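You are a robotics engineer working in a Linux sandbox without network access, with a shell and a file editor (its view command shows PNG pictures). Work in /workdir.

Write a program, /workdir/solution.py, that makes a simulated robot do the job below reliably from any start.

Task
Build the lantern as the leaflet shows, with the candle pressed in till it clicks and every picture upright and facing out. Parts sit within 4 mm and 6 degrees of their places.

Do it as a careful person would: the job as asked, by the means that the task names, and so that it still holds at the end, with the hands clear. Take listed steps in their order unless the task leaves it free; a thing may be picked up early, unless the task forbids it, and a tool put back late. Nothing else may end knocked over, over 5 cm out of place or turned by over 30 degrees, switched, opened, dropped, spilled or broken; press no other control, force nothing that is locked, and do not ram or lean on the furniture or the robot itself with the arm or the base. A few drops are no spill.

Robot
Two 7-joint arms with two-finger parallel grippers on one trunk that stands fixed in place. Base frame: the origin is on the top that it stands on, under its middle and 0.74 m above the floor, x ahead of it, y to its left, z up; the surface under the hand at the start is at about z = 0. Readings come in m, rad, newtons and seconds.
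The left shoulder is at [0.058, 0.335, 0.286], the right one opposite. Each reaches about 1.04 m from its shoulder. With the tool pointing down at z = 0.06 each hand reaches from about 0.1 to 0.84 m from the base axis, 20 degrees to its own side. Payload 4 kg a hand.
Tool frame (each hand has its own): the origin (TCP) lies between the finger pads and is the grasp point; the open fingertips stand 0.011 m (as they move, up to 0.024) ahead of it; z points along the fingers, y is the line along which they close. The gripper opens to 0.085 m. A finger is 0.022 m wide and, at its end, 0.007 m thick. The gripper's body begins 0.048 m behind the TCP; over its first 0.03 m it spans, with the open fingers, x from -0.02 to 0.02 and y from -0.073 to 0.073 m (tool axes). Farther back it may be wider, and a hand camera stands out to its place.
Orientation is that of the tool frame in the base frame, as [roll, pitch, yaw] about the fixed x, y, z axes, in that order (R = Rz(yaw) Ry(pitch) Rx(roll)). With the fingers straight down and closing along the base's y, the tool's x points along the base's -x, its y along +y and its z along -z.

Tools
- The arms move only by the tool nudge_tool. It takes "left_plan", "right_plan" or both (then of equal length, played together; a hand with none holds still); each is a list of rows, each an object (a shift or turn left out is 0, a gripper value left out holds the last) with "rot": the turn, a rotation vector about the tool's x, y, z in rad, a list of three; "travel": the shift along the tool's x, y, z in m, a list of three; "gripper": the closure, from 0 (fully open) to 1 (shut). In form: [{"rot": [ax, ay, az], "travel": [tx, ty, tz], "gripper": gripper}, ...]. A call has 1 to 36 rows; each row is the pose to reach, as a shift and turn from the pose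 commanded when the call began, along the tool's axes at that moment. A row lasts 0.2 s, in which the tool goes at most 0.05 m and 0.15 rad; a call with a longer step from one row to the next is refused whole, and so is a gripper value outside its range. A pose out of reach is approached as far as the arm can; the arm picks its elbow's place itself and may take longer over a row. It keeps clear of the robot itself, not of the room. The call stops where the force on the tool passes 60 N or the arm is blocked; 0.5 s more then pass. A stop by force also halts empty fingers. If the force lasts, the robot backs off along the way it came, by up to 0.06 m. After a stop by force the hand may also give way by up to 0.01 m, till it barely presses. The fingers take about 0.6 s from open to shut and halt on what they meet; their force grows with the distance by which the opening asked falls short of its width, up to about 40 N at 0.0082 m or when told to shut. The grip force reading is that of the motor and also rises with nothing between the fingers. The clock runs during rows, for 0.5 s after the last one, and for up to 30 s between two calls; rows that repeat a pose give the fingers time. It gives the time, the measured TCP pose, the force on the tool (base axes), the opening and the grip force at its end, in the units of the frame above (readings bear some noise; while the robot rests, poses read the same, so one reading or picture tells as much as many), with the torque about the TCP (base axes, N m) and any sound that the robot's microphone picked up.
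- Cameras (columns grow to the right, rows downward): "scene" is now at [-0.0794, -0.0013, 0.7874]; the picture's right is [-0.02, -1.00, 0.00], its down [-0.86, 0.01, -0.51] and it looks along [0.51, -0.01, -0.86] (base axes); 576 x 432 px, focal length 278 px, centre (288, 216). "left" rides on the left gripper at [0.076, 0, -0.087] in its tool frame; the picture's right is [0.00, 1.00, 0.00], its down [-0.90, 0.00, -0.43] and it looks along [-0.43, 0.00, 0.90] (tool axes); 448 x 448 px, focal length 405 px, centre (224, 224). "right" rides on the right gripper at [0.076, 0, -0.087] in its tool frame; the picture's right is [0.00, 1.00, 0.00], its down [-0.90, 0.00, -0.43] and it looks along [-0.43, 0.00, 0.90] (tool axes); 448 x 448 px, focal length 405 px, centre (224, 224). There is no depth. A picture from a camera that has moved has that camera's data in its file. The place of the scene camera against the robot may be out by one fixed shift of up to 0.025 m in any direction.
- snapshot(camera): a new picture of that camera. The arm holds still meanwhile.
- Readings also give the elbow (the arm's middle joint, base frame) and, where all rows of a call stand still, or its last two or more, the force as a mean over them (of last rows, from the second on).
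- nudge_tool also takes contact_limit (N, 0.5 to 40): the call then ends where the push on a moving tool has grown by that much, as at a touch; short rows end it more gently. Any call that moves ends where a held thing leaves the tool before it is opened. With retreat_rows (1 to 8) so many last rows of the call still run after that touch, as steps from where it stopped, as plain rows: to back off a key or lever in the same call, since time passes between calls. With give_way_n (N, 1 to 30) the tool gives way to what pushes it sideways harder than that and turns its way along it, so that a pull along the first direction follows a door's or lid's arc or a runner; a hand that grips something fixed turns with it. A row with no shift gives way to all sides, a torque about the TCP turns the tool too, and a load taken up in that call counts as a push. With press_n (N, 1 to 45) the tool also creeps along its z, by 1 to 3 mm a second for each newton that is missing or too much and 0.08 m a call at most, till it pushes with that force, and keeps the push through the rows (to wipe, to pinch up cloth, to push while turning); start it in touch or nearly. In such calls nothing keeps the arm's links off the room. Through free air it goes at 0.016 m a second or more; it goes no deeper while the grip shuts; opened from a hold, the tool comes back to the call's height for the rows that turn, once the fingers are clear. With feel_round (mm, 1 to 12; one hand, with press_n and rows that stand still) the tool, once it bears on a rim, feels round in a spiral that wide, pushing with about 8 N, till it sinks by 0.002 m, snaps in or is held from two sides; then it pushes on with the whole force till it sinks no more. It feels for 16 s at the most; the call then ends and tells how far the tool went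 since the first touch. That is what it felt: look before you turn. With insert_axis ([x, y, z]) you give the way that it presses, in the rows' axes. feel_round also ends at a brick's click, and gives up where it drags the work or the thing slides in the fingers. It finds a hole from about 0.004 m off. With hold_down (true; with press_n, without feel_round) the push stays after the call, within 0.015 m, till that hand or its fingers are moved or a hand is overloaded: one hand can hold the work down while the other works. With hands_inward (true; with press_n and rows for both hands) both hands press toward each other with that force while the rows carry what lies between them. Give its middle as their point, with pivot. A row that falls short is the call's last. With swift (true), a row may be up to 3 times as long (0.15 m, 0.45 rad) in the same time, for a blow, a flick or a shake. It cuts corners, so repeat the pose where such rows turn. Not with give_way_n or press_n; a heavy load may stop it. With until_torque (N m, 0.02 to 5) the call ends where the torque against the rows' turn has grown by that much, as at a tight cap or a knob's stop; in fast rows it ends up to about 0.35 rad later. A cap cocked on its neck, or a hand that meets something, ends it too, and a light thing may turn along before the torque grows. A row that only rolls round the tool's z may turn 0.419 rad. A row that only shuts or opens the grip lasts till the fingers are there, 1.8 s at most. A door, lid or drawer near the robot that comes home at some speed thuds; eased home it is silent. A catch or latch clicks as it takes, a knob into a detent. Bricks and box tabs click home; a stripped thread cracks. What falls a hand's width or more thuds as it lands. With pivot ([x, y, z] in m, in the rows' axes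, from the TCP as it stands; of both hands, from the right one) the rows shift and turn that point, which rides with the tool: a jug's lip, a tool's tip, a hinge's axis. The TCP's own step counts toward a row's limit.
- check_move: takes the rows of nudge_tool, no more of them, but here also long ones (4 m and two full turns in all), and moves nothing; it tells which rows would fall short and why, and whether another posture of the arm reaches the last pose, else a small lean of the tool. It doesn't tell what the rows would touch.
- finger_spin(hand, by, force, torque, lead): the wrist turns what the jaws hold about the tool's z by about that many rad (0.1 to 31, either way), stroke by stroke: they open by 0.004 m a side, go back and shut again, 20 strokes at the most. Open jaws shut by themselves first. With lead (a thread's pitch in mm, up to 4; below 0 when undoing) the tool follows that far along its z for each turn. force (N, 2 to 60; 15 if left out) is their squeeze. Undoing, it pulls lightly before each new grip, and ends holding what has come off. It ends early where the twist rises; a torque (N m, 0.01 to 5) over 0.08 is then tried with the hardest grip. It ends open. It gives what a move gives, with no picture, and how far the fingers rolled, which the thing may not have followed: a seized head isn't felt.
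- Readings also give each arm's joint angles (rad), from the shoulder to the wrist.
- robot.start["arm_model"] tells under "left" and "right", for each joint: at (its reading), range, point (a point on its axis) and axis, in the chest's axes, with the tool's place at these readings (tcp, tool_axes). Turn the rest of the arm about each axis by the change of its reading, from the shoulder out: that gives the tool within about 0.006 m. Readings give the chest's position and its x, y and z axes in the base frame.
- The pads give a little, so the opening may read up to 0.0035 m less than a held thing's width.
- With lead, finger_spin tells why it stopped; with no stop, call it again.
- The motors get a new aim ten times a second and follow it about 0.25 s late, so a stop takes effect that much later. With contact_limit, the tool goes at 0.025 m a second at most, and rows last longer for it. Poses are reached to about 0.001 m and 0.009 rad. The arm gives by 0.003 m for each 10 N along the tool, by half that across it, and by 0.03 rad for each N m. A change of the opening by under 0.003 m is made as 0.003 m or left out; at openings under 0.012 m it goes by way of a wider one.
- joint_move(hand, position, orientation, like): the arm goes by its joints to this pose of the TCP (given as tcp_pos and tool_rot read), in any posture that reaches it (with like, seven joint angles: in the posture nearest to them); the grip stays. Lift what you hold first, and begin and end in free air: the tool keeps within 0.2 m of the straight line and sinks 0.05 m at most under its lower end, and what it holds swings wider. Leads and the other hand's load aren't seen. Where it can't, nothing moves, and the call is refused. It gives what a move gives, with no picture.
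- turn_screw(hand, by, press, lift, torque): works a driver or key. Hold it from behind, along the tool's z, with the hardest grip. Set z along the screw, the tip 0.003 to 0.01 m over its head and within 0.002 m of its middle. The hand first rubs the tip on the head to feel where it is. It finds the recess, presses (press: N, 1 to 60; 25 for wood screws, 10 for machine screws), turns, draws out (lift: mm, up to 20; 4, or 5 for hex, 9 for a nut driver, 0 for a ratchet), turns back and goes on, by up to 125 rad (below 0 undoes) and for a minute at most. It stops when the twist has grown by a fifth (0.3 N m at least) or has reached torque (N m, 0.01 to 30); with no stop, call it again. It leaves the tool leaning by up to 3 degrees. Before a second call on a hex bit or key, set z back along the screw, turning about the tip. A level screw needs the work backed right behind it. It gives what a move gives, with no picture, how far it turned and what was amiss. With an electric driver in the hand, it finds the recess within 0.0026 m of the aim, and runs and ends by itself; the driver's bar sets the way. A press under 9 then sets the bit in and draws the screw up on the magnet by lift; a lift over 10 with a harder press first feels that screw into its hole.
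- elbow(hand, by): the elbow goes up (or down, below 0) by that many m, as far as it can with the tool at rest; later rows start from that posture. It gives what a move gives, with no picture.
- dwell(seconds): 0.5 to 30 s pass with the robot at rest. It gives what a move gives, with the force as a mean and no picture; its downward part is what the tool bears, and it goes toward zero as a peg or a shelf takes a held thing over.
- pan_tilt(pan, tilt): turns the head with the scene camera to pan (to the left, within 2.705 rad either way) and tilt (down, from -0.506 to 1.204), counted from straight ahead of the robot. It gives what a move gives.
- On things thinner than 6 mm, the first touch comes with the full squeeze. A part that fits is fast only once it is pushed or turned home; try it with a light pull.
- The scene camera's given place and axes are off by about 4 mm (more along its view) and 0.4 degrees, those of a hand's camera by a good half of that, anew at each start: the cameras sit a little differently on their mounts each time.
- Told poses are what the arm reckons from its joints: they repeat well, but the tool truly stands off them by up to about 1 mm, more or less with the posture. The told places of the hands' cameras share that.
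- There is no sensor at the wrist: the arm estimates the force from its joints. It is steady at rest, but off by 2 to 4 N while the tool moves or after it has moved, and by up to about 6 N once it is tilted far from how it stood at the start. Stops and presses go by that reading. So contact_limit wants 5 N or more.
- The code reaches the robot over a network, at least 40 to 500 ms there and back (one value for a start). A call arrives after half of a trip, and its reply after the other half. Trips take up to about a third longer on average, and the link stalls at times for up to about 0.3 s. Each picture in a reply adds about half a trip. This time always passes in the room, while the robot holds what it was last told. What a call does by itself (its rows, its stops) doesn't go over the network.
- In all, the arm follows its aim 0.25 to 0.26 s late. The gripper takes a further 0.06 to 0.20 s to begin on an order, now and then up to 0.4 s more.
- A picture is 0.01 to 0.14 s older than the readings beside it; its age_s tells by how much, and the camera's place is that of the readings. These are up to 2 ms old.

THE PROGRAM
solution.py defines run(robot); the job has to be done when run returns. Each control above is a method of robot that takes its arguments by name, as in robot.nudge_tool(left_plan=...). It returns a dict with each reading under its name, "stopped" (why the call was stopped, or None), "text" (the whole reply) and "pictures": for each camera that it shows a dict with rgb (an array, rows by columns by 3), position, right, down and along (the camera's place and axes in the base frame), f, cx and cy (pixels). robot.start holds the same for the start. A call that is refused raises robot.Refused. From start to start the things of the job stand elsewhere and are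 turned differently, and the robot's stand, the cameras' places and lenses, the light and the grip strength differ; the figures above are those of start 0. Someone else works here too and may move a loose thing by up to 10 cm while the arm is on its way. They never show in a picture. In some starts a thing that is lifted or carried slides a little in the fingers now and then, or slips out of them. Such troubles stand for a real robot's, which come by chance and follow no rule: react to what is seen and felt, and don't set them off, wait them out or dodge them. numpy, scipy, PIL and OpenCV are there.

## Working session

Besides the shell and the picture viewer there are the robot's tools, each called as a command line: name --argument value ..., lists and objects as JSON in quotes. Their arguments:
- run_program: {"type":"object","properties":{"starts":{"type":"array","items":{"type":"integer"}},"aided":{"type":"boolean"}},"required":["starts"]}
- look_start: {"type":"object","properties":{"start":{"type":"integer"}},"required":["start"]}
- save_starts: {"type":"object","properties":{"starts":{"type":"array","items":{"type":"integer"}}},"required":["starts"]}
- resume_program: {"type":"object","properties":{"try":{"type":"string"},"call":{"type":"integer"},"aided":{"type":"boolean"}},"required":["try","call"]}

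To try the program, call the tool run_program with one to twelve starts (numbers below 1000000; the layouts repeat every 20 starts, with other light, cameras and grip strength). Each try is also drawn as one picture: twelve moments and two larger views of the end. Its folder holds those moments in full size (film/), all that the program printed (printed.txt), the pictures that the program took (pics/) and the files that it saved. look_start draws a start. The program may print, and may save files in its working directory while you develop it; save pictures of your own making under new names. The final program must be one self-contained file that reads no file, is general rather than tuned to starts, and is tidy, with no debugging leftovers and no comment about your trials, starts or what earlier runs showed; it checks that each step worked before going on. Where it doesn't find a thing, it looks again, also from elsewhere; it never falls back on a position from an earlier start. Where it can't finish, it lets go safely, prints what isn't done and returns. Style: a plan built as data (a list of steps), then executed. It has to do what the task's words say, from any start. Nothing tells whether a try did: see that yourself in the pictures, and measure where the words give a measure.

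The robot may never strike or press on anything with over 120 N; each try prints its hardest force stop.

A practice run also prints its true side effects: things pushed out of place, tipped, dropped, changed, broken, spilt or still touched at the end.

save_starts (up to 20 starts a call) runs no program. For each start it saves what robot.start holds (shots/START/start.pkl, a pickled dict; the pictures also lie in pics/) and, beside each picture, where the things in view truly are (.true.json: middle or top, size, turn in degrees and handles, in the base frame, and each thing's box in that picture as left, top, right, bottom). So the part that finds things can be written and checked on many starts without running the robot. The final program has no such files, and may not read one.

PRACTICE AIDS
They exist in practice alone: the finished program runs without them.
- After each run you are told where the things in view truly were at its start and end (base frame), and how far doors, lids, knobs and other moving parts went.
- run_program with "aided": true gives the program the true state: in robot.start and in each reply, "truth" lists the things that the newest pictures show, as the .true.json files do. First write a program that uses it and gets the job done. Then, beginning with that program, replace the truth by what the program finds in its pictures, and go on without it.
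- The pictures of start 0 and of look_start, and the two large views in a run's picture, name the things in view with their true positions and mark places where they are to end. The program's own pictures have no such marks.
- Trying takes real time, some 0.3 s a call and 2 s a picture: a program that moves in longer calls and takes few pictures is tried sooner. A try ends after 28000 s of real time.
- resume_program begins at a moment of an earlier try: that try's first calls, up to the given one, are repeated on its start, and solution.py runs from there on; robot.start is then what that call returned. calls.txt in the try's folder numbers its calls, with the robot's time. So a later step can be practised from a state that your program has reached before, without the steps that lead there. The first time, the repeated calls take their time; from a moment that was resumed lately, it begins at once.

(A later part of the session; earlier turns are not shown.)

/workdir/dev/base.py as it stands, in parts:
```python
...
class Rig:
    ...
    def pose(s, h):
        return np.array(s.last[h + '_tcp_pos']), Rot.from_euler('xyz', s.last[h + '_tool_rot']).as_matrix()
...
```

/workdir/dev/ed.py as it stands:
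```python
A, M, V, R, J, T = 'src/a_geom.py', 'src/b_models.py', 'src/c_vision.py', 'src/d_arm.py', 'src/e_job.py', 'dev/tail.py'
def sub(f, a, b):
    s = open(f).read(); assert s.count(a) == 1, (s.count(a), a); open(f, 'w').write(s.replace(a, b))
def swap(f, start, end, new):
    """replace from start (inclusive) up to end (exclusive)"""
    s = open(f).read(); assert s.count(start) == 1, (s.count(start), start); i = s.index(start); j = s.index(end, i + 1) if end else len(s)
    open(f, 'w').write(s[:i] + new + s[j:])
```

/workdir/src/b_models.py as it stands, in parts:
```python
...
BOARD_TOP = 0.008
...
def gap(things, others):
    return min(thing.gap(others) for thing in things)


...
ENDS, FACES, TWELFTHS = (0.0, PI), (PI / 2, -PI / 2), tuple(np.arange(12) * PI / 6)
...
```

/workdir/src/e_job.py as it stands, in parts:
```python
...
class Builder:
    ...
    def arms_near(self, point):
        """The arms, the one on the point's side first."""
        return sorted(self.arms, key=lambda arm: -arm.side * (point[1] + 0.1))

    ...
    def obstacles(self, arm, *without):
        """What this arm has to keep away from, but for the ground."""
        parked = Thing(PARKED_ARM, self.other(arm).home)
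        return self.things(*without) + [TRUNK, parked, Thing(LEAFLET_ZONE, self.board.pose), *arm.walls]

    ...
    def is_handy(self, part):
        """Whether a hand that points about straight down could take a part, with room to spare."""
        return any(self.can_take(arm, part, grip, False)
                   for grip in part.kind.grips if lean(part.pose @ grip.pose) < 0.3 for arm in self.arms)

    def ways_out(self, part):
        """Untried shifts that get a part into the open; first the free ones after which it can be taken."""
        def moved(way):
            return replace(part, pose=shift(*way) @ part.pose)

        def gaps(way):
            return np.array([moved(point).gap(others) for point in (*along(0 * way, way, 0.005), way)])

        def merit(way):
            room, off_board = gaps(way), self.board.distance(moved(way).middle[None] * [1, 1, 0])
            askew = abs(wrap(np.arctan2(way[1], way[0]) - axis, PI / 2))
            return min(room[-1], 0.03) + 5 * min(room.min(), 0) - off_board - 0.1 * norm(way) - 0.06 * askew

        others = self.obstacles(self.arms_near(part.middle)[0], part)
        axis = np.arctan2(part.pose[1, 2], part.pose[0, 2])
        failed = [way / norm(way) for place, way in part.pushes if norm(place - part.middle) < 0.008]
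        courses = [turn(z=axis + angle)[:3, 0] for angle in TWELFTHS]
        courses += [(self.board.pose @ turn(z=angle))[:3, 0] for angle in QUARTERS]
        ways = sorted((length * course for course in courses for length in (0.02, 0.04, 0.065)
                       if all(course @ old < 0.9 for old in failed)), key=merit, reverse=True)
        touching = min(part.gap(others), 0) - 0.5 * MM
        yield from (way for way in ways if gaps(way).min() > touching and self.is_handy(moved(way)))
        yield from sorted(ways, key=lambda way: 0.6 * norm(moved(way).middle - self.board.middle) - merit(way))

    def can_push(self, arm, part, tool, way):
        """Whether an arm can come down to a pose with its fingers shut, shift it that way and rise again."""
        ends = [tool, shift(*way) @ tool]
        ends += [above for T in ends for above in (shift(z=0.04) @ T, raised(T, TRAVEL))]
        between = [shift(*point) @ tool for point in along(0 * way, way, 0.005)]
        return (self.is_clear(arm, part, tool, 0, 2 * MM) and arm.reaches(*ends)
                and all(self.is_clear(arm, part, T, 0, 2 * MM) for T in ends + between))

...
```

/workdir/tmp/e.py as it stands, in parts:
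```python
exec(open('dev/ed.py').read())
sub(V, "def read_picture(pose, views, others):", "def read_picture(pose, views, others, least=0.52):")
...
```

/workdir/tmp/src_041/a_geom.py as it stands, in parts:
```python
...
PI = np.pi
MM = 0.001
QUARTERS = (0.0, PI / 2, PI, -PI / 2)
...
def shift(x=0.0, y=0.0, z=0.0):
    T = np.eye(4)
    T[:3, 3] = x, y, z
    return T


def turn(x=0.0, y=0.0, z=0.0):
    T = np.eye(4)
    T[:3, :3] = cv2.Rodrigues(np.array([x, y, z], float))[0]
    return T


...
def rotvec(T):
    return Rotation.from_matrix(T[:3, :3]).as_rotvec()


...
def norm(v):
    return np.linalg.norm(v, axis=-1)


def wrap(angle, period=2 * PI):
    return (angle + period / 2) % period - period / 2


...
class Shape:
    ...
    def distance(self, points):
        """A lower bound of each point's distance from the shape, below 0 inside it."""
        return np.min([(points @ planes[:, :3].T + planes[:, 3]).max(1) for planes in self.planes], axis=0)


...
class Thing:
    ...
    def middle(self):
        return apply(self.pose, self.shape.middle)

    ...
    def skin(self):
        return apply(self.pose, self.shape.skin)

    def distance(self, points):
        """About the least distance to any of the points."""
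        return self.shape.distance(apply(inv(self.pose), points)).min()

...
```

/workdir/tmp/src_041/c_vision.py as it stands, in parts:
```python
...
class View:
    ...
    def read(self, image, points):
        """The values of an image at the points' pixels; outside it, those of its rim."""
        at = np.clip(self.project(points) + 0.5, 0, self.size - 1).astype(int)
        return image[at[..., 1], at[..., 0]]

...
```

```bash
cd /workdir && pkill -f cov2.py; python - <<'EOF'
exec(open('dev/ed.py').read())
swap(J, '    def ways_out(self, part):', '    def can_push(self', '''    def ways_out(self, part):
        """Untried shifts of a part: first those along a free course to where it can be taken, then the roomiest."""
        others = self.obstacles(self.arms_near(part.middle)[0], part)
        others += [self.board] * int(part.skin[:, 2].min() < BOARD_TOP / 2)
        touching = min(part.gap(others), 0) - 0.5 * MM
        axis = np.arctan2(part.pose[1, 2], part.pose[0, 2])
        failed = [way / norm(way) for place, way in part.pushes if norm(place - part.middle) < 0.008]
        lengths, options = np.arange(1, 9) * 0.02, []
        for angle in (*np.add(TWELFTHS, axis), *np.add(QUARTERS, rotvec(self.board.pose)[2])):
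            course, askew = turn(z=angle)[:3, 0], abs(wrap(angle - axis, PI / 2))
            places = [replace(part, pose=shift(*length * course) @ part.pose) for length in np.arange(1, 33) * 0.005]
            gaps = np.array([place.gap(others) for place in places])
            stages = list(zip(lengths, places[3::4], gaps[3::4], np.minimum.accumulate(gaps)[3::4]))
            goal = next((length for length, place, _, least in stages if least > touching and self.is_handy(place)), 0)
            for length, place, room, least in stages[:4] if all(course @ old < 0.9 for old in failed) else ():
                cost = 0.1 * length + 0.06 * askew + self.board.distance(place.middle[None] * [1, 1, 0])
                cost += goal - length if length <= goal else 1 - min(room, 0.03) - 5 * min(least, 0)
                options.append((cost, length * course))
        return [way for _, way in sorted(options, key=first)]

''')
EOF
timeout 570 python tmp/cov2.py 0 40 2 panel
```

```text
0 L0 k8 [ -22. -202.   10.] ax [-1.  -0.2] | OK lean 0.00 pass  1s
2 L3 k8 [  -2. -141.   10.] ax [-0.1  1. ] | OK tight lean 0.00 pass  4s
3 L6 k8 [ -14. -201.   10.] ax [-0.2  1. ] | OK lean 0.00 pass  3s
4 L5 k7 [ 120. -100.   10.] ax [-0.1 -1. ] | push r [ -7. -80.] lane 0 askew 0.0 tilt 0.0 | OK tight lean 0.00 pass  64s
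5 L0 k7 [ 147. -255.   10.] ax [-0.9  0.4] | OK lean 0.00 pass  1s
6 L1 k6 [-208. -113.    2.] ax [-0.5  0.9] | OK lean 0.00 pass  1s
7 L3 k8 [ -20. -101.   10.] ax [ 1.  -0.1] | push l [20. -2.] lane -0 askew 0.0 tilt 0.4 | push r [-23. -33.] lane -26 askew 0.5 tilt 0.4 | OK lean 0.00 pass  86s
8 L6 k7 [ 128. -208.   10.] ax [-0.2  1. ] | push r [-18.  78.] lane 0 askew 0.0 tilt 0.0 | OK tight lean 0.00 pass  52s
1 L1 k6 [-21. -97.  10.] ax [1. 0.] | push l [20.  0.] lane 2 askew 0.0 tilt 0.4 | push l [-20.  -1.] lane 0 askew 0.0 tilt 0.4 | push l [-1. 20.] lane 0 askew 0.0 tilt 0.0 | push l [-20.  -1.] lane 0 askew 0.0 tilt 0.4 | push l [ 22. -34.] lane 26 askew 0.5 tilt 0.4 | OK lean 0.00 pass  265s
10 L0 k8 [ -19. -205.   10.] ax [-0.2  1. ] | OK lean 0.00 pass  1s
11 L1 k5 [-118.   86.   10.] ax [ 1. -0.] | OK lean 0.00 pass  1s
12 L3 k7 [ 112. -284.   10.] ax [1.  0.3] | OK lean 0.00 pass  3s
13 L6 k8 [ -33. -106.   10.] ax [-0.1 -1. ] | OK lean 0.00 pass  2s
14 L5 k5 [  97. -157.   10.] ax [ 0.1 -1. ] | push r [  2. -40.] lane -0 askew 0.0 tilt 0.0 | OK lean 0.00 pass  55s
15 L0 k8 [ -19. -106.   10.] ax [1.  0.1] | push l [ 12. -16.] lane 26 askew 0.5 tilt 0.4 | OK tight lean 0.00 pass  47s
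16 L1 k7 [ 111. -274.   10.] ax [ 1.  -0.1] | OK lean 0.00 pass  1s
17 L3 k7 [-126. -116.   10.] ax [0.1 1. ] | OK lean 0.00 pass  3s
18 L6 k8 [ 124. -205.   10.] ax [-1.  0.] | OK lean 0.00 pass  2s
19 L5 k7 [  -9. -229.   10.] ax [-1.  -0.2] | OK lean 0.00 pass  1s
20 L0 k8 [  -5. -169.   10.] ax [0. 1.] | OK tight lean 0.50 pass  5s
21 L1 k6 [-144.   38.   10.] ax [-0.1 -1. ] | OK lean 0.00 pass  1s
9 L5 k6 [130.  -8.  10.] ax [-0.3 -1. ] | push l [-16. -58.] lane -0 askew 0.0 tilt 0.4 | OK lean 0.25 pass  189s
22 L3 k8 [-143. -266.   10.] ax [ 1.  -0.1] | MOVE r to [ -15. -195.   10.] 5s | OK lean 0.00 pass  46s
24 L5 k6 [102.  21.  10.] ax [0.4 0.9] | OK tight lean 0.00 pass  3s
25 L0 k7 [ 118. -147.   10.] ax [ 1.  -0.2] | OK lean 0.00 pass  1s
26 L1 k8 [   7. -124.   10.] ax [0. 1.] | OK tight lean 0.00 pass  3s
23 L6 k5 [ -16. -129.   10.] ax [0. 1.] | push l [11. 17.] lane 0 askew 0.5 tilt 0.4 | OK tight lean 0.00 pass  70s
27 L3 k5 [95. 17. 10.] ax [0.1 1. ] | push r [ 2. 40.] lane 0 askew 0.0 tilt 0.4 | OK tight lean 0.00 pass  60s
29 L5 k8 [ -27. -135.   10.] ax [-0.3  0.9] | OK tight lean 0.00 pass  3s
30 L0 k5 [ 88. -96.  10.] ax [ 0.8 -0.6] | OK lean 0.00 pass  1s
31 L1 k7 [ -27. -131.   10.] ax [-1.  -0.1] | OK lean 0.00 pass  1s
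32 L3 k8 [ 112. -141.   10.] ax [ 0.9 -0.5] | OK lean 0.00 pass  3s
33 L6 k8 [  -4. -120.   10.] ax [0. 1.] | OK lean 0.25 pass  4s
34 L5 k5 [ -15. -139.   10.] ax [0.3 1. ] | OK tight lean 0.25 pass  4s
28 L6 k7 [  -4. -166.   10.] ax [ 0. -1.] | push l [  1. -40.] lane 0 askew 0.0 tilt 0.0 | OK lean 0.25 pass  48s
35 L0 k5 [ 92. -43.  10.] ax [1. 0.] | OK tight lean 0.00 pass  3s
37 L3 k5 [ 130. -220.   10.] ax [1. 0.] | OK lean 0.00 pass  2s
38 L6 k5 [ 133. -109.   10.] ax [ 1.  -0.2] | OK lean 0.00 pass  2s
39 L5 k8 [-136. -175.   10.] ax [-1.  -0.2] | OK lean 0.00 pass  2s
36 L1 k6 [ -10. -100.   10.] ax [ 1.  -0.1] | push r [-11. -17.] lane -26 askew 0.5 tilt 0.6 | OK tight lean 0.00 pass  39s
```

```bash
cd /workdir && ls && cat mk.sh && wc -l src/*.py && ls runs | tail -20
```

```text
__pycache__
dev
mk.sh
pics
runs
shots
solution.py
src
start0
tmp
#!/bin/sh
cd /workdir; cat src/[a-e]_*.py "$@" > solution.py; python -m py_compile solution.py && wc -l solution.py
  191 src/a_geom.py
  171 src/b_models.py
  247 src/c_vision.py
  267 src/d_arm.py
  810 src/e_job.py
 1686 total
036_start204
036_start205
037_start201
038_start201
039_start201
040_start160
040_start161
040_start162
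040_start183
041_start160
041_start161
041_start162
041_start183
042_start160
043_start164
043_start165
043_start166
043_start167
044_start166
045_start166
```

```bash
cd /workdir && cat src/e_job.py
```

```text
# ---------------------------------------------------------------- the job

@dataclass(eq=False)
class Part(Thing):
    """A part of the kit, as far as it is known."""
    kind: Kind = None
    lost: bool = False
    oriented: bool = True       # false for a panel whose picture has not been seen
    tries: tuple = ()           # the arms and tool poses with which it has been reached for
    misses: int = 0             # how often the fingers have missed it since it was last pushed or taken
    pushes: tuple = ()          # the places from which it has been pushed, and the ways


@dataclass
class Step:
    """Set a part of a kind into its seat, which is given in the frame of the lantern's base."""
    name: str
    kind: str
    seat: np.ndarray


@dataclass
class Choice:
    """Which arm takes a part by which grip, and the seat turned to suit it; none if it is to be passed on."""
    arm: Arm
    grip: Grip
    seat: np.ndarray


def corner(x, y):
    return shift(x * HOLE * MM, y * HOLE * MM, 0.008)


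def wall(facing):
    return turn(z=facing) @ shift(HOLE * MM, 0, 0.026)


PLAN = [
    Step("candle", "candle", shift(z=0.027)),
    Step("front right post", "post", corner(-1, -1)),
    Step("back right post", "post", corner(1, -1)),
    Step("front left post", "post", corner(-1, 1)),
    Step("back left post", "post", corner(1, 1)),
    Step("back panel", "panel", wall(0)),
    Step("left panel", "panel", wall(PI / 2)),
    Step("right panel", "panel", wall(-PI / 2)),
    Step("front panel", "panel", wall(PI)),
    Step("roof", "roof", shift(z=0.108)),
]

ATTEMPTS = 16
HOVER = 0.028
APPROACH = 0.055
WRIST = np.array([0.0, 0.0, -0.31])
GOOD_FIT, SURE_FIT = 0.4, 0.5
TRIAL_OFFSETS = [(0, 0), (0, 0), (1.5, 0), (-1.5, 0), (0, 1.5), (0, -1.5)]
PASSING_COST = 6


def level(T, period):
    """A standing thing's pose, flat on the board and turned as little as its symmetry allows."""
    return shift(T[0, 3], T[1, 3], BOARD_TOP) @ turn(z=wrap(np.arctan2(T[1, 0], T[0, 0]), period))


def likenesses(kind, standing):
    """Changes of pose that a part's outline hardly shows."""
    about = shift(*kind.shape.middle)
    spins = [turn(z=a) for a in np.arange(4) * PI / 8] if kind.name == "post" else [np.eye(4)]
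    tip = {"post": PI, "candle": PI, "panel": PI / 2}.get(kind.name)
    tips = [np.eye(4)] + ([about @ turn(x=tip) @ inv(about)] if tip and not standing else [])
    return [a @ b for a in tips for b in spins]


def refine(kind, guess, views, others, standing):
    """The share of its edges found and the pose of a part, fitted from a guess."""
    tilt = 0.03 if kind.name == "panel" else 0.003
    spread = [0.004, 0.004, 1e-5, tilt, tilt, 0.1] if standing else [0.004] * 3 + [0.1] * 3
    fits = []
    for pose in (guess @ likeness for likeness in likenesses(kind, standing)):
        for reaches in ((6, 4, 3), (3, 2)):
            hiding = others + ([Thing(kind.holder, pose)] if standing and kind.holder else [])
            frame = pose if standing else pose @ shift(*kind.shape.middle)
            move, share = fit([Thing(kind.shape, pose)], views, hiding, frame, spread, reaches)
            pose = move @ pose
        fits.append((share, pose))
    return max(fits, key=first)


def best_fit(shape, guesses, views, others, spread, reaches):
    """The share of edges found and the pose of the shape's best fit from any of the guessed poses."""
    fits = []
    for guess in guesses:
        thing = Thing(shape, guess)
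        move, share = fit([thing], views, others, shift(*thing.middle), spread, reaches)
        fits.append((share, move @ guess))
    return max(fits, key=first)


def polish(kind, pose, views, others):
    """The share of edges found and the pose of a part, after trying nearby and alike poses till none fits better."""
    changes = [shift(*size * way) for size in (0.004, -0.004) for way in np.eye(3)]
    changes += [likeness @ shift(z=z) for likeness in likenesses(kind, False) for z in (0, 0.015, -0.015)]
    share, last = 0.0, -1.0
    while share > last + 0.01:
        last, guesses = share, [pose @ change for change in changes]
        share, pose = best_fit(kind.shape, guesses, views, others, [0.003] * 3 + [0.05] * 3, (6, 4, 3, 2, 2))
    return share, pose


def recognise(kind, views, others, spots, standing, count=1, least=GOOD_FIT):
    """Up to count poses of parts of that kind near the spots, the best fitting first."""
    def near(T, poses):
        return [P for P in poses if norm(apply(T, kind.shape.middle) - apply(P, kind.shape.middle)) < 0.03]

    tried, fits, poses = [], [], []
    for guess in search(kind, views, others, spots, standing) if views else []:
        rivals, marks = near(guess, tried), apply(guess, kind.shape.skin)
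        if (len(tried) < count + 5 and len(rivals) < 4
                and not near(guess, [pose for share, pose in fits if share > (0.6 if standing else 0.8)])
                and all(kind.shape.distance(apply(inv(T), marks)).max() > 0.004 for T in rivals)):
            tried.append(guess)
            fits.append(refine(kind, guess, views, others, standing))
    for share, pose in sorted(fits, key=first, reverse=True):
        if share > least and not near(pose, poses):
            poses.append(pose)
    return poses[:count]


def leaves_room(giving, width, grip, margin):
    """Whether a hand at that pose on a part lets the other come in for a grip, and can then open and go."""
    leaving = [thing for wider, back in ((0, 0), (0.012, 0), (0.012, 0.03))
               for thing in hand(giving @ shift(z=-back), min(width + wider, 0.085))]
    return all(gap(hand(grip.pose @ shift(z=-back), grip.opening), leaving) > margin for back in (0, 0.03, APPROACH))


def pushing_poses(part, way):
    """Poses of a tool with its shut fingertips just behind a part, to push it that way; the squarest first."""
    skin, course = part.skin, way / norm(way)
    ahead, aside = (skin - part.middle) @ course, np.cross(skin - part.middle, course)[:, 2]
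    for lane in (0, 0.012, -0.012, 0.026, -0.026):
        x, y, top = skin[np.argmin(ahead + 2 * np.abs(aside - lane))]
        heights = sorted({max(top - lower, skin[:, 2].min() + 0.7 * MM) for lower in (0.015, 0.009, 0.004)})
        for tilt, z, angle in itertools.product((0, 0.35, 0.6), heights, (*FACES, *ENDS, *np.add(QUARTERS, PI / 4))):
            tool = (shift(x, y, z + 0.011 * np.sin(tilt)) @ turn(z=np.arctan2(way[1], way[0]) + angle) @ DOWN
                    @ turn(y=tilt) @ shift(z=-fingertip(0)))
            while gap([fingers(shift(z=up) @ tool, 0) for up in (0, 0.02)], [part]) < 2 * MM:
                tool = shift(*-0.002 * course) @ tool
            yield tool


class Builder:
    """Knows where everything is, and carries out the steps."""

    def __init__(self, robot):
        self.link = Link(robot)
        self.arms = [Arm(self.link, "right"), Arm(self.link, "left")]
        self.board = self.base = None
        self.fixtures, self.loose, self.built = [], [], []

    # ------------------------------------------------------------ what stands where

    def things(self, *without):
        every = [self.base, *self.built, *self.loose, *self.fixtures]
        return [t for t in every if t and t not in without and not getattr(t, "lost", False)]

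    def other(self, arm):
        return self.arms[1 - self.arms.index(arm)]

    def arms_near(self, point):
        """The arms, the one on the point's side first."""
        return sorted(self.arms, key=lambda arm: -arm.side * (point[1] + 0.1))

    def make_way(self, arm):
        """Park the other arm, unless it holds something."""
        if not self.other(arm).held:
            self.other(arm).park()

    def scenery(self, arm, *without):
        """What may hide a part from this arm's camera."""
        return self.things(*without) + self.other(arm).hand

    def obstacles(self, arm, *without):
        """What this arm has to keep away from, but for the ground."""
        parked = Thing(PARKED_ARM, self.other(arm).home)
        return self.things(*without) + [TRUNK, parked, Thing(LEAFLET_ZONE, self.board.pose), *arm.walls]

    def note_board(self, pose):
        self.board = Thing(BOARD, pose)
        for arm in self.arms:
            arm.walls = [Thing(WALL_ZONE, pose)]

    def look_round(self, point, distance, count=3, arm=None):
        """Pictures of a point from several sides, by the given arm or else the better placed one."""
        arms = [arm] if arm else self.arms_near(point)
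        options = [(a, a.vantages(point, distance, count, self.obstacles(a))) for a in arms]
        arm, poses = max(options, key=lambda option: len(option[1]))
        self.make_way(arm)
        return arm.look_from(poses)

    def look_at_faces(self, panel):
        """Pictures of both faces of a panel, each from well in front of it, by whichever free hand gets there."""
        likes = [DOWN] + [turn(z=angle) @ turn(y=tilt) @ DOWN for angle in TWELFTHS for tilt in (0.35, 0.7)]
        poses = [T for like in likes for T in viewpoints(panel.middle, 0.27, like) if T[2, :3] @ GAZE < -0.6]
        arms = [arm for arm in self.arms_near(panel.middle) if not arm.held]
        busy = [thing for arm in self.arms if arm.held for thing in arm.hand]
        views = []
        for normal in (panel.pose[:3, 0], -panel.pose[:3, 0]):
            poses.sort(key=lambda T: abs(0.6 + normal @ T[:3, :3] @ GAZE) + 0.3 * lean(T))
            for T, arm in itertools.product(poses, arms):
                if arm.can_look(T, self.obstacles(arm) + busy):
                    self.make_way(arm)
                    views += arm.look_from([T])
                    break
        return views

    def spots(self, centre, radius, depth=0.0, margin=0.0):
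        """Points round a centre that lie over the board, or within a margin of it but short of the leaflet."""
        spots = grid(centre, radius, depth)
        x, y, z = apply(inv(self.board.pose), spots).T
        return spots[(x > -0.14 - margin) & (x < min(0.14 + margin, 0.18)) & (np.abs(y) < 0.37 + margin) & (z > 0)]

    def find_board(self):
        """The kit board and the likely places of the lantern's base, from the head camera."""
        for pan, tilt in ((0.0, 1.05), (0.4, 0.95), (-0.4, 0.95), (0.0, 0.75)):
            self.link.call("pan_tilt", pan=pan, tilt=tilt)
            view = View(self.link.call("snapshot", camera="scene")["pictures"]["scene"])
            green = cv2.morphologyEx(np.uint8(view.colours["green"]), cv2.MORPH_OPEN, np.ones((3, 3)))
            for outline in cv2.findContours(green, cv2.RETR_EXTERNAL, cv2.CHAIN_APPROX_NONE)[0]:
                rim = np.float32(view.ground(outline[:, 0], BOARD_TOP)[:, :2])
                centre, (length, width), angle = cv2.minAreaRect(rim)
                if abs(min(length, width) - 0.30) < 0.06 and abs(max(length, width) - 0.76) < 0.12:
                    yaw = wrap(np.radians(angle) + PI / 2 * (length > width), PI)
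                    self.note_board(shift(*centre) @ turn(z=yaw))
                    guesses = search(KINDS["base"], [view], [], self.spots(self.board.middle, 0.4), True)
                    return [T[:3, 3] for T in guesses] + [self.board.middle]
        raise Stuck("the kit board is not in sight")

    def find_base(self, guesses):
        """Look at the likely places till the base is there."""
        seen = []
        for guess in guesses:
            if all(norm(guess - place) > 0.06 for place in seen):
                seen.append(guess)
                for view in self.look_round(guess, 0.32, 2, self.arms[0]):
                    for pose in recognise(KINDS["base"], [view], [], self.spots(guess, 0.12), True, 2, 0.3):
                        if shows_holes(pose, view):
                            return Thing(BASE, level(pose, PI / 2), "brown")
        raise Mishap("the lantern's base is not in sight")

    def calibrate(self, arm):
        """Find how a hand camera sits on its mount, from pictures of the base. Gives those of the kit."""
        near = self.look_round(apply(self.base.pose, np.array([0, 0, 0.026])), 0.24, 4, arm)
        far = self.look_round(apply(self.board.pose, np.array([0, 0.2 * arm.side, 0.03])), 0.45, 3, arm)
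        frame = self.base.pose

        def to_camera(x, view):
            return inv(view.told @ twist(x[:6])) @ frame @ twist(x[6:]) @ inv(frame)

        spread = [0.003] * 3 + [0.005] * 3 + [0.01, 0.01, 0.0002, 0.0005, 0.0005, 0.05]
        x, share = adjust([self.base], near + far, [], to_camera, spread, (16, 10, 6, 4, 3, 2, 2))
        if share < 0.6 or len(near) < 3:
            raise Mishap("the base was not where it had been")
        arm.mount, self.base.pose = twist(x[:6]), level(frame @ twist(x[6:]), PI / 2)
        return far

    def find_parts(self, kind, views):
        """Take down the parts of a kind that stand on the board and are not known yet."""
        missing = kind.count - sum(part.kind is kind for part in self.loose)
        spots = self.spots(self.board.middle, 0.4)
        for pose in recognise(kind, views, self.things(), spots, True, missing, 0.5) if missing else []:
            if Thing(kind.shape, pose).gap(self.things()) > 0:
                self.fixtures += [Thing(kind.holder, level(pose, 2 * PI))] if kind.holder else []
                self.loose.append(Part(kind.shape, pose, kind.colour, kind))
                self.note(self.loose[-1], pose, views)

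    def survey(self):
        """Find the board, the base and every part."""
        for arm in self.arms:
            arm.park()
        self.base, self.fixtures, self.loose = None, [], []
        self.base = self.find_base(self.find_board())
        views = [view for arm in self.arms for view in self.calibrate(arm)]
        spread = [0.02, 0.02, 0.0005, 0.001, 0.001, 0.03]
        move, share = fit([self.board], views, [], self.board.pose, spread, (40, 20, 10, 5, 3))
        if share > GOOD_FIT:
            self.note_board(move @ self.board.pose)
        kinds = list(KINDS.values())[1:]
        for y in (None, 0.25, -0.25, 0.0):
            if len(self.loose) < len(PLAN):
                views = views if y is None else self.look_round(apply(self.board.pose, np.array([0, y, 0.03])), 0.4, 4)
                for kind in kinds:
                    self.find_parts(kind, views)
        for kind in kinds:
            missing = kind.count - sum(part.kind is kind for part in self.loose)
            self.loose += [Part(kind.shape, self.board.pose, kind.colour, kind, lost=True) for _ in range(missing)]
        return True

    def note(self, part, pose, views):
        """Take down a part's pose; for a panel, also which way its picture stands."""
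        if part.kind.name == "panel":
            upright = read_picture(pose, views, self.things(part))
            part.oriented = upright is not None
            pose = upright if part.oriented else pose
        if part.kind.name == "candle":
            lying = abs(pose[2, 2]) < 0.95
            pose = pose @ turn(z=np.arctan2(pose[2, 1], pose[2, 0]) if lying else np.arctan2(pose[0, 1], pose[0, 0]))
< truncated lines 309-518 >
...pose."""
        way = self.low_way(arm, pose)
        if way:
            arm.glide(way[0])
        self.measure_grasp(arm, arm.look())
        way = self.low_way(arm, pose)
        if not way:
            return arm.jump(pose @ inv(arm.grasp))
        if norm((way[0] - arm.aim)[:3, 3]) > 0.003:
            arm.glide(way[0])
        return arm.glide(way[1])

    def pass_over(self, part, step, giver):
        """Hold the part out, and let the other hand look at it and take it by its top."""
        taker = self.other(giver)
        for _ in range(3):
            taker.park()
            meeting = self.meeting(giver, part, step, inv(giver.grasp), giver.grip.width)
            if not meeting:
                break
            pose, choice = meeting
            giver.jump(pose @ inv(giver.grasp))
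            giver.glide(pose @ inv(giver.grasp))
            self.inspect_offer(giver, pose @ choice.grip.pose)
            if (part.oriented and norm(rotvec(inv(pose) @ part.pose)) < 0.3
                    and self.can_take(taker, part, choice.grip, True)
                    and leaves_room(inv(giver.grasp), giver.opening, choice.grip, 0.5 * MM)):
                self.take(part, taker, choice.grip)
                giver.held = None
                giver.set_opening(giver.opening + 0.012)
                giver.glide(giver.aim @ shift(z=-0.12))
                giver.park()
                return choice
        raise Mishap(f"the hands could not pass the {part.kind.name} over")

    def inspect_offer(self, giver, like):
        """Measure how a held part sits in the fingers, with the other hand's camera pointing like that."""
        part, taker = giver.held, self.other(giver)
        views = taker.look_from(taker.vantages(part.middle, 0.25, 4, self.obstacles(taker) + giver.hand, like))
        share, seen = polish(part.kind, part.pose, views, giver.hand)
        if share < 0.55:
            for pose in recognise(part.kind, views, giver.hand, grid(part.middle, 0.04, 0.04), False, 1, share):
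                share, seen = polish(part.kind, pose, views, giver.hand)
        if share < GOOD_FIT:
            raise Mishap(f"the {part.kind.name} could not be made out in the {giver.name} hand")
        if part.kind.name == "panel" and not (part.oriented and norm(rotvec(inv(seen) @ part.pose)) < 0.5):
            upright = read_picture(seen, views + self.look_at_faces(Thing(PANEL, seen)), giver.hand)
            part.oriented = upright is not None
            seen = upright if part.oriented else seen
        part.pose, giver.grasp = seen, inv(giver.tool) @ seen

    def is_handy(self, part):
        """Whether a hand that points about straight down could take a part, with room to spare."""
        return any(self.can_take(arm, part, grip, False)
                   for grip in part.kind.grips if lean(part.pose @ grip.pose) < 0.3 for arm in self.arms)

    def ways_out(self, part):
        """Untried shifts of a part: first those along a free course to where it can be taken, then the roomiest."""
        others = self.obstacles(self.arms_near(part.middle)[0], part)
        others += [self.board] * int(part.skin[:, 2].min() < BOARD_TOP / 2)
        touching = min(part.gap(others), 0) - 0.5 * MM
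        axis = np.arctan2(part.pose[1, 2], part.pose[0, 2])
        failed = [way / norm(way) for place, way in part.pushes if norm(place - part.middle) < 0.008]
        lengths, options = np.arange(1, 9) * 0.02, []
        for angle in (*np.add(TWELFTHS, axis), *np.add(QUARTERS, rotvec(self.board.pose)[2])):
            course, askew = turn(z=angle)[:3, 0], abs(wrap(angle - axis, PI / 2))
            places = [replace(part, pose=shift(*length * course) @ part.pose) for length in np.arange(1, 33) * 0.005]
            gaps = np.array([place.gap(others) for place in places])
            stages = list(zip(lengths, places[3::4], gaps[3::4], np.minimum.accumulate(gaps)[3::4]))
            goal = next((length for length, place, _, least in stages if least > touching and self.is_handy(place)), 0)
            for length, place, room, least in stages[:4] if all(course @ old < 0.9 for old in failed) else ():
                cost = 0.1 * length + 0.06 * askew + self.board.distance(place.middle[None] * [1, 1, 0])
                cost += goal - length if length <= goal else 1 - min(room, 0.03) - 5 * min(least, 0)
                options.append((cost, length * course))
        return [way for _, way in sorted(options, key=first)]

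    def can_push(self, arm, part, tool, way):
        """Whether an arm can come down to a pose with its fingers shut, shift it that way and rise again."""
        ends = [tool, shift(*way) @ tool]
        ends += [above for T in ends for above in (shift(z=0.04) @ T, raised(T, TRAVEL))]
        between = [shift(*point) @ tool for point in along(0 * way, way, 0.005)]
        return (self.is_clear(arm, part, tool, 0, 2 * MM) and arm.reaches(*ends)
                and all(self.is_clear(arm, part, T, 0, 2 * MM) for T in ends + between))

    def dislodge(self, part):
        """Push a part that the hands cannot get at into the open."""
        for way in self.ways_out(part):
            for tool in pushing_poses(part, way):
                for arm in self.arms_near(part.middle):
                    if self.can_push(arm, part, tool, way):
                        part.pushes += ((part.middle, way),)
                        self.make_way(arm)
                        return arm.push(tool, way)

    def fetch(self, part, step):
        """Get a part into a hand, in a grip from which it can be set in."""
        if not part.oriented and abs(part.pose[2, 0]) < 0.9:
            self.note(part, part.pose, self.look_at_faces(part))
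        choice = self.choose(part, step) if part.misses < 2 else None
        if not choice:
            part.lost, part.misses = True, 0
            self.dislodge(part)
            raise Mishap(f"no hand could get at the {part.kind.name}")
        part.tries += ((choice.arm, part.pose @ choice.grip.pose),)
        self.take(part, choice.arm, choice.grip)
        choice.arm.draw_out()
        return self.pass_over(part, step, choice.arm) if choice.seat is None else choice

    def take_aim(self, arm):
        """Measure the held part and the base in one picture."""
        view = arm.look()
        self.measure_grasp(arm, view)
        return self.follow_base([view], arm.held)

    def set_in(self, part, arm, seat):
        """Carry the held part to its seat and push it in."""
        kind, self.link.clicked = part.kind, False

        def hovering():
            return self.base.pose @ shift(z=kind.lead + HOVER) @ seat

        def height():
            return (part.pose - self.base.pose @ seat)[2, 3]

        self.carry(arm, hovering())
        if not self.take_aim(arm):
            arm.park()
            self.find_lantern(self.other(arm))
            self.carry(arm, hovering())
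            self.take_aim(arm)
        for offset in TRIAL_OFFSETS:
            arm.glide(hovering() @ inv(arm.grasp), step=0.02)
            self.take_aim(arm)
            arm.glide(shift(*np.multiply(offset, MM), -0.004) @ hovering() @ inv(arm.grasp))
            arm.feel([0, 0, -height() - kind.depth], kind.push)
            if height() > max(0.0, -kind.depth) + 0.002:
                self.measure_grasp(arm, arm.look())
            if height() < 0.45 * kind.lead or (kind.name == "candle" and self.link.clicked):
                return
            arm.slide([0, 0, kind.lead + HOVER - height()], step=0.01)
        raise Mishap(f"the {kind.name} would not go in")

    def height_over_seat(self, part, seat, views):
        """How high the pictures show a part over its seat, or None if they don't show it there."""
        self.follow_base(views, part)
        frame, results = self.base.pose @ seat, []
        play = 0.002 if part.kind.name == "roof" else 0.0004
        for height in np.arange(0, min(part.kind.lead + 0.002, 0.04), 0.003):
            guess = Thing(part.shape, shift(z=height) @ frame)
            move, share = fit([guess], views, self.things(part), guess.pose, [play, play, 0.002, 0.01, 0.01, 0.02])
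            results.append((share - min(15 * height, 0.1), move @ guess.pose))
        share, pose = max(results, key=first)
        off = inv(frame) @ pose
        return off[2, 3] if share > GOOD_FIT and norm(off[:2, 3]) < 0.003 and norm(rotvec(off)) < 0.05 else None

    def is_framed(self, part, seat, views):
        """Whether a panel shows its picture upright to the outside, between posts that stand straight."""
        pose = self.base.pose @ seat
        seen = read_picture(pose, views, self.things(part), 0.42)
        others = self.things(part) + [Thing(PANEL, pose)]
        for post in [t for t in self.built if t.shape is POST and norm((t.pose - pose)[:2, 3]) < 0.05]:
            move, share = fit([post], views, [t for t in others if t is not post], post.pose,
                              [0.0005] * 3 + [0.03] * 3, (10, 7, 5, 3, 2))
            if share < 0.5 or norm(rotvec(move)[:2]) > 0.045:
                return False
        return seen is not None and np.allclose(seen, pose)

    def press(self, part, seat):
        """Press a part home with the fingertips."""
        opening = 0.016 if part.kind.name == "candle" else 0.0
        crown = self.base.pose @ seat @ shift(z=part.kind.crown + fingertip(opening))
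        for arm, angle in itertools.product(self.arms, QUARTERS):
            tool = crown @ turn(z=angle) @ DOWN
            if arm.reaches(tool, raised(tool, TRAVEL)) and self.is_clear(arm, part, tool, opening, 2 * MM):
                self.other(arm).park()
                arm.jump(tool)
                arm.set_opening(opening)
                arm.glide(shift(z=0.05) @ tool)
                arm.feel([0, 0, -0.065], part.kind.push + 8)
                return arm.rise()

    def sits(self, part, seat, views):
        """Whether the pictures show a part home in its seat; the candle must have clicked."""
        height = self.height_over_seat(part, seat, views)
        return (height is not None and height < 0.002
                and (part.kind.name != "candle" or self.link.clicked)
                and (part.kind.name != "panel" or self.is_framed(part, seat, views)))

    def secure(self, part, seat):
        """Look at a seat from all round and, if the part stands high in it, press it home. Tells whether it sits."""
        middle = apply(self.base.pose @ seat, part.shape.middle)
        views = self.look_round(middle, 0.3, 4)
        if self.sits(part, seat, views):
            return True
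        height = self.height_over_seat(part, seat, views)
        if height is None or (height < 0.002 and part.kind.name != "candle"):
            return False
        self.press(part, seat)
        return self.sits(part, seat, self.look_round(middle, 0.3, 4))

    def free_places(self, arm):
        """Tool poses that lay the held part on the board, those with the most room round it first."""
        part, others, places = arm.held, self.obstacles(arm, arm.held), []
        for spot, angle in itertools.product(self.spots(self.board.middle, 0.3, 0, -0.03)[::23], QUARTERS):
            tool = turn(z=angle) @ DOWN
            lying = Thing(part.shape, tool @ arm.grasp)
            move = shift(*(spot - lying.middle)[:2], BOARD_TOP - lying.skin[:, 2].min())
            room = min(Thing(part.shape, move @ lying.pose).gap(others), 0.04)
            places.append((room - 0.05 * abs(spot - self.base.middle)[0], move @ tool))
        for _, tool in sorted(places, key=first, reverse=True):
            if self.is_clear(arm, part, tool, min(arm.opening + 0.014, 0.085), 4 * MM):
                yield tool

    def put_down(self, arm):
        """Return the held part to where it stood, or else lay it on a free part of the board."""
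        for place in itertools.chain([arm.pickup] * (arm.pickup is not None), self.free_places(arm)):
            if arm.reaches(place, raised(place, TRAVEL)):
                arm.jump(place)
                arm.glide(shift(z=0.1) @ place)
                arm.feel([0, 0, -0.1], 8)
                arm.held.lost = True
                return arm.let_go()

    def clear_hands(self):
        """Put down whatever is held, and lift both hands."""
        for arm in sorted(self.arms, key=lambda a: a.held is not None):
            try:
                if arm.held:
                    self.other(arm).park()
                    self.put_down(arm)
                arm.rise()
            except Mishap as mishap:
                print(f"While clearing the hands, {mishap}.")

    # ------------------------------------------------------------ the steps

    def place(self, part, step):
        """One go at a step. Tells whether the part sits."""
        if any(arm.held for arm in self.arms):
            raise Mishap("a hand is not free")
        if part.lost and part.tries and norm((part.pose - self.base.pose @ step.seat)[:2, 3]) < 0.02:
            if self.secure(part, step.seat):
                return True
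        if part.lost:
            self.find_again(part)
        choice = self.fetch(part, step)
        arm = choice.arm
        self.set_in(part, arm, choice.seat)
        arm.let_go()
        aside = shift(*0.07 * (self.base.pose @ step.seat)[:3, 0] * (part.kind.name == "panel")) @ arm.aim
        if arm.reaches(aside):
            arm.glide(aside)
        part.lost = True
        return self.sits(part, choice.seat, [arm.look()]) or self.secure(part, choice.seat)

    def perform(self, step):
        part = min((p for p in self.loose if p.kind.name == step.kind),
                   key=lambda p: (p.lost, norm(p.middle - self.base.middle)))
        if self.persist(step.name, lambda: self.place(part, step)):
            self.loose.remove(part)
            self.built.append(Thing(part.shape, self.base.pose @ step.seat, part.colour))

    def persist(self, name, action):
        """Repeat an action till it works, clearing up after each mishap."""
        for _ in range(ATTEMPTS):
            try:
                if action():
                    return True
                print(f"{name}: it does not sit as it should.")
            except Mishap as mishap:
                print(f"{name}: {mishap}.")
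            self.clear_hands()
        raise Stuck(f"{name} failed {ATTEMPTS} times")


def run(robot):
    builder, undone = Builder(robot), list(PLAN)
    try:
        builder.persist("survey", builder.survey)
        while undone:
            builder.perform(undone[0])
            undone.pop(0)
    except Stuck as reason:
        print(f"Stopped: {reason}. Not done: {', '.join(step.name for step in undone)}.")
        builder.clear_hands()
    else:
        print("The lantern is built.")
    for arm in builder.arms:
        try:
            if not arm.held:
                arm.park()
        except Mishap as mishap:
            print(f"While parking, {mishap}.")
```

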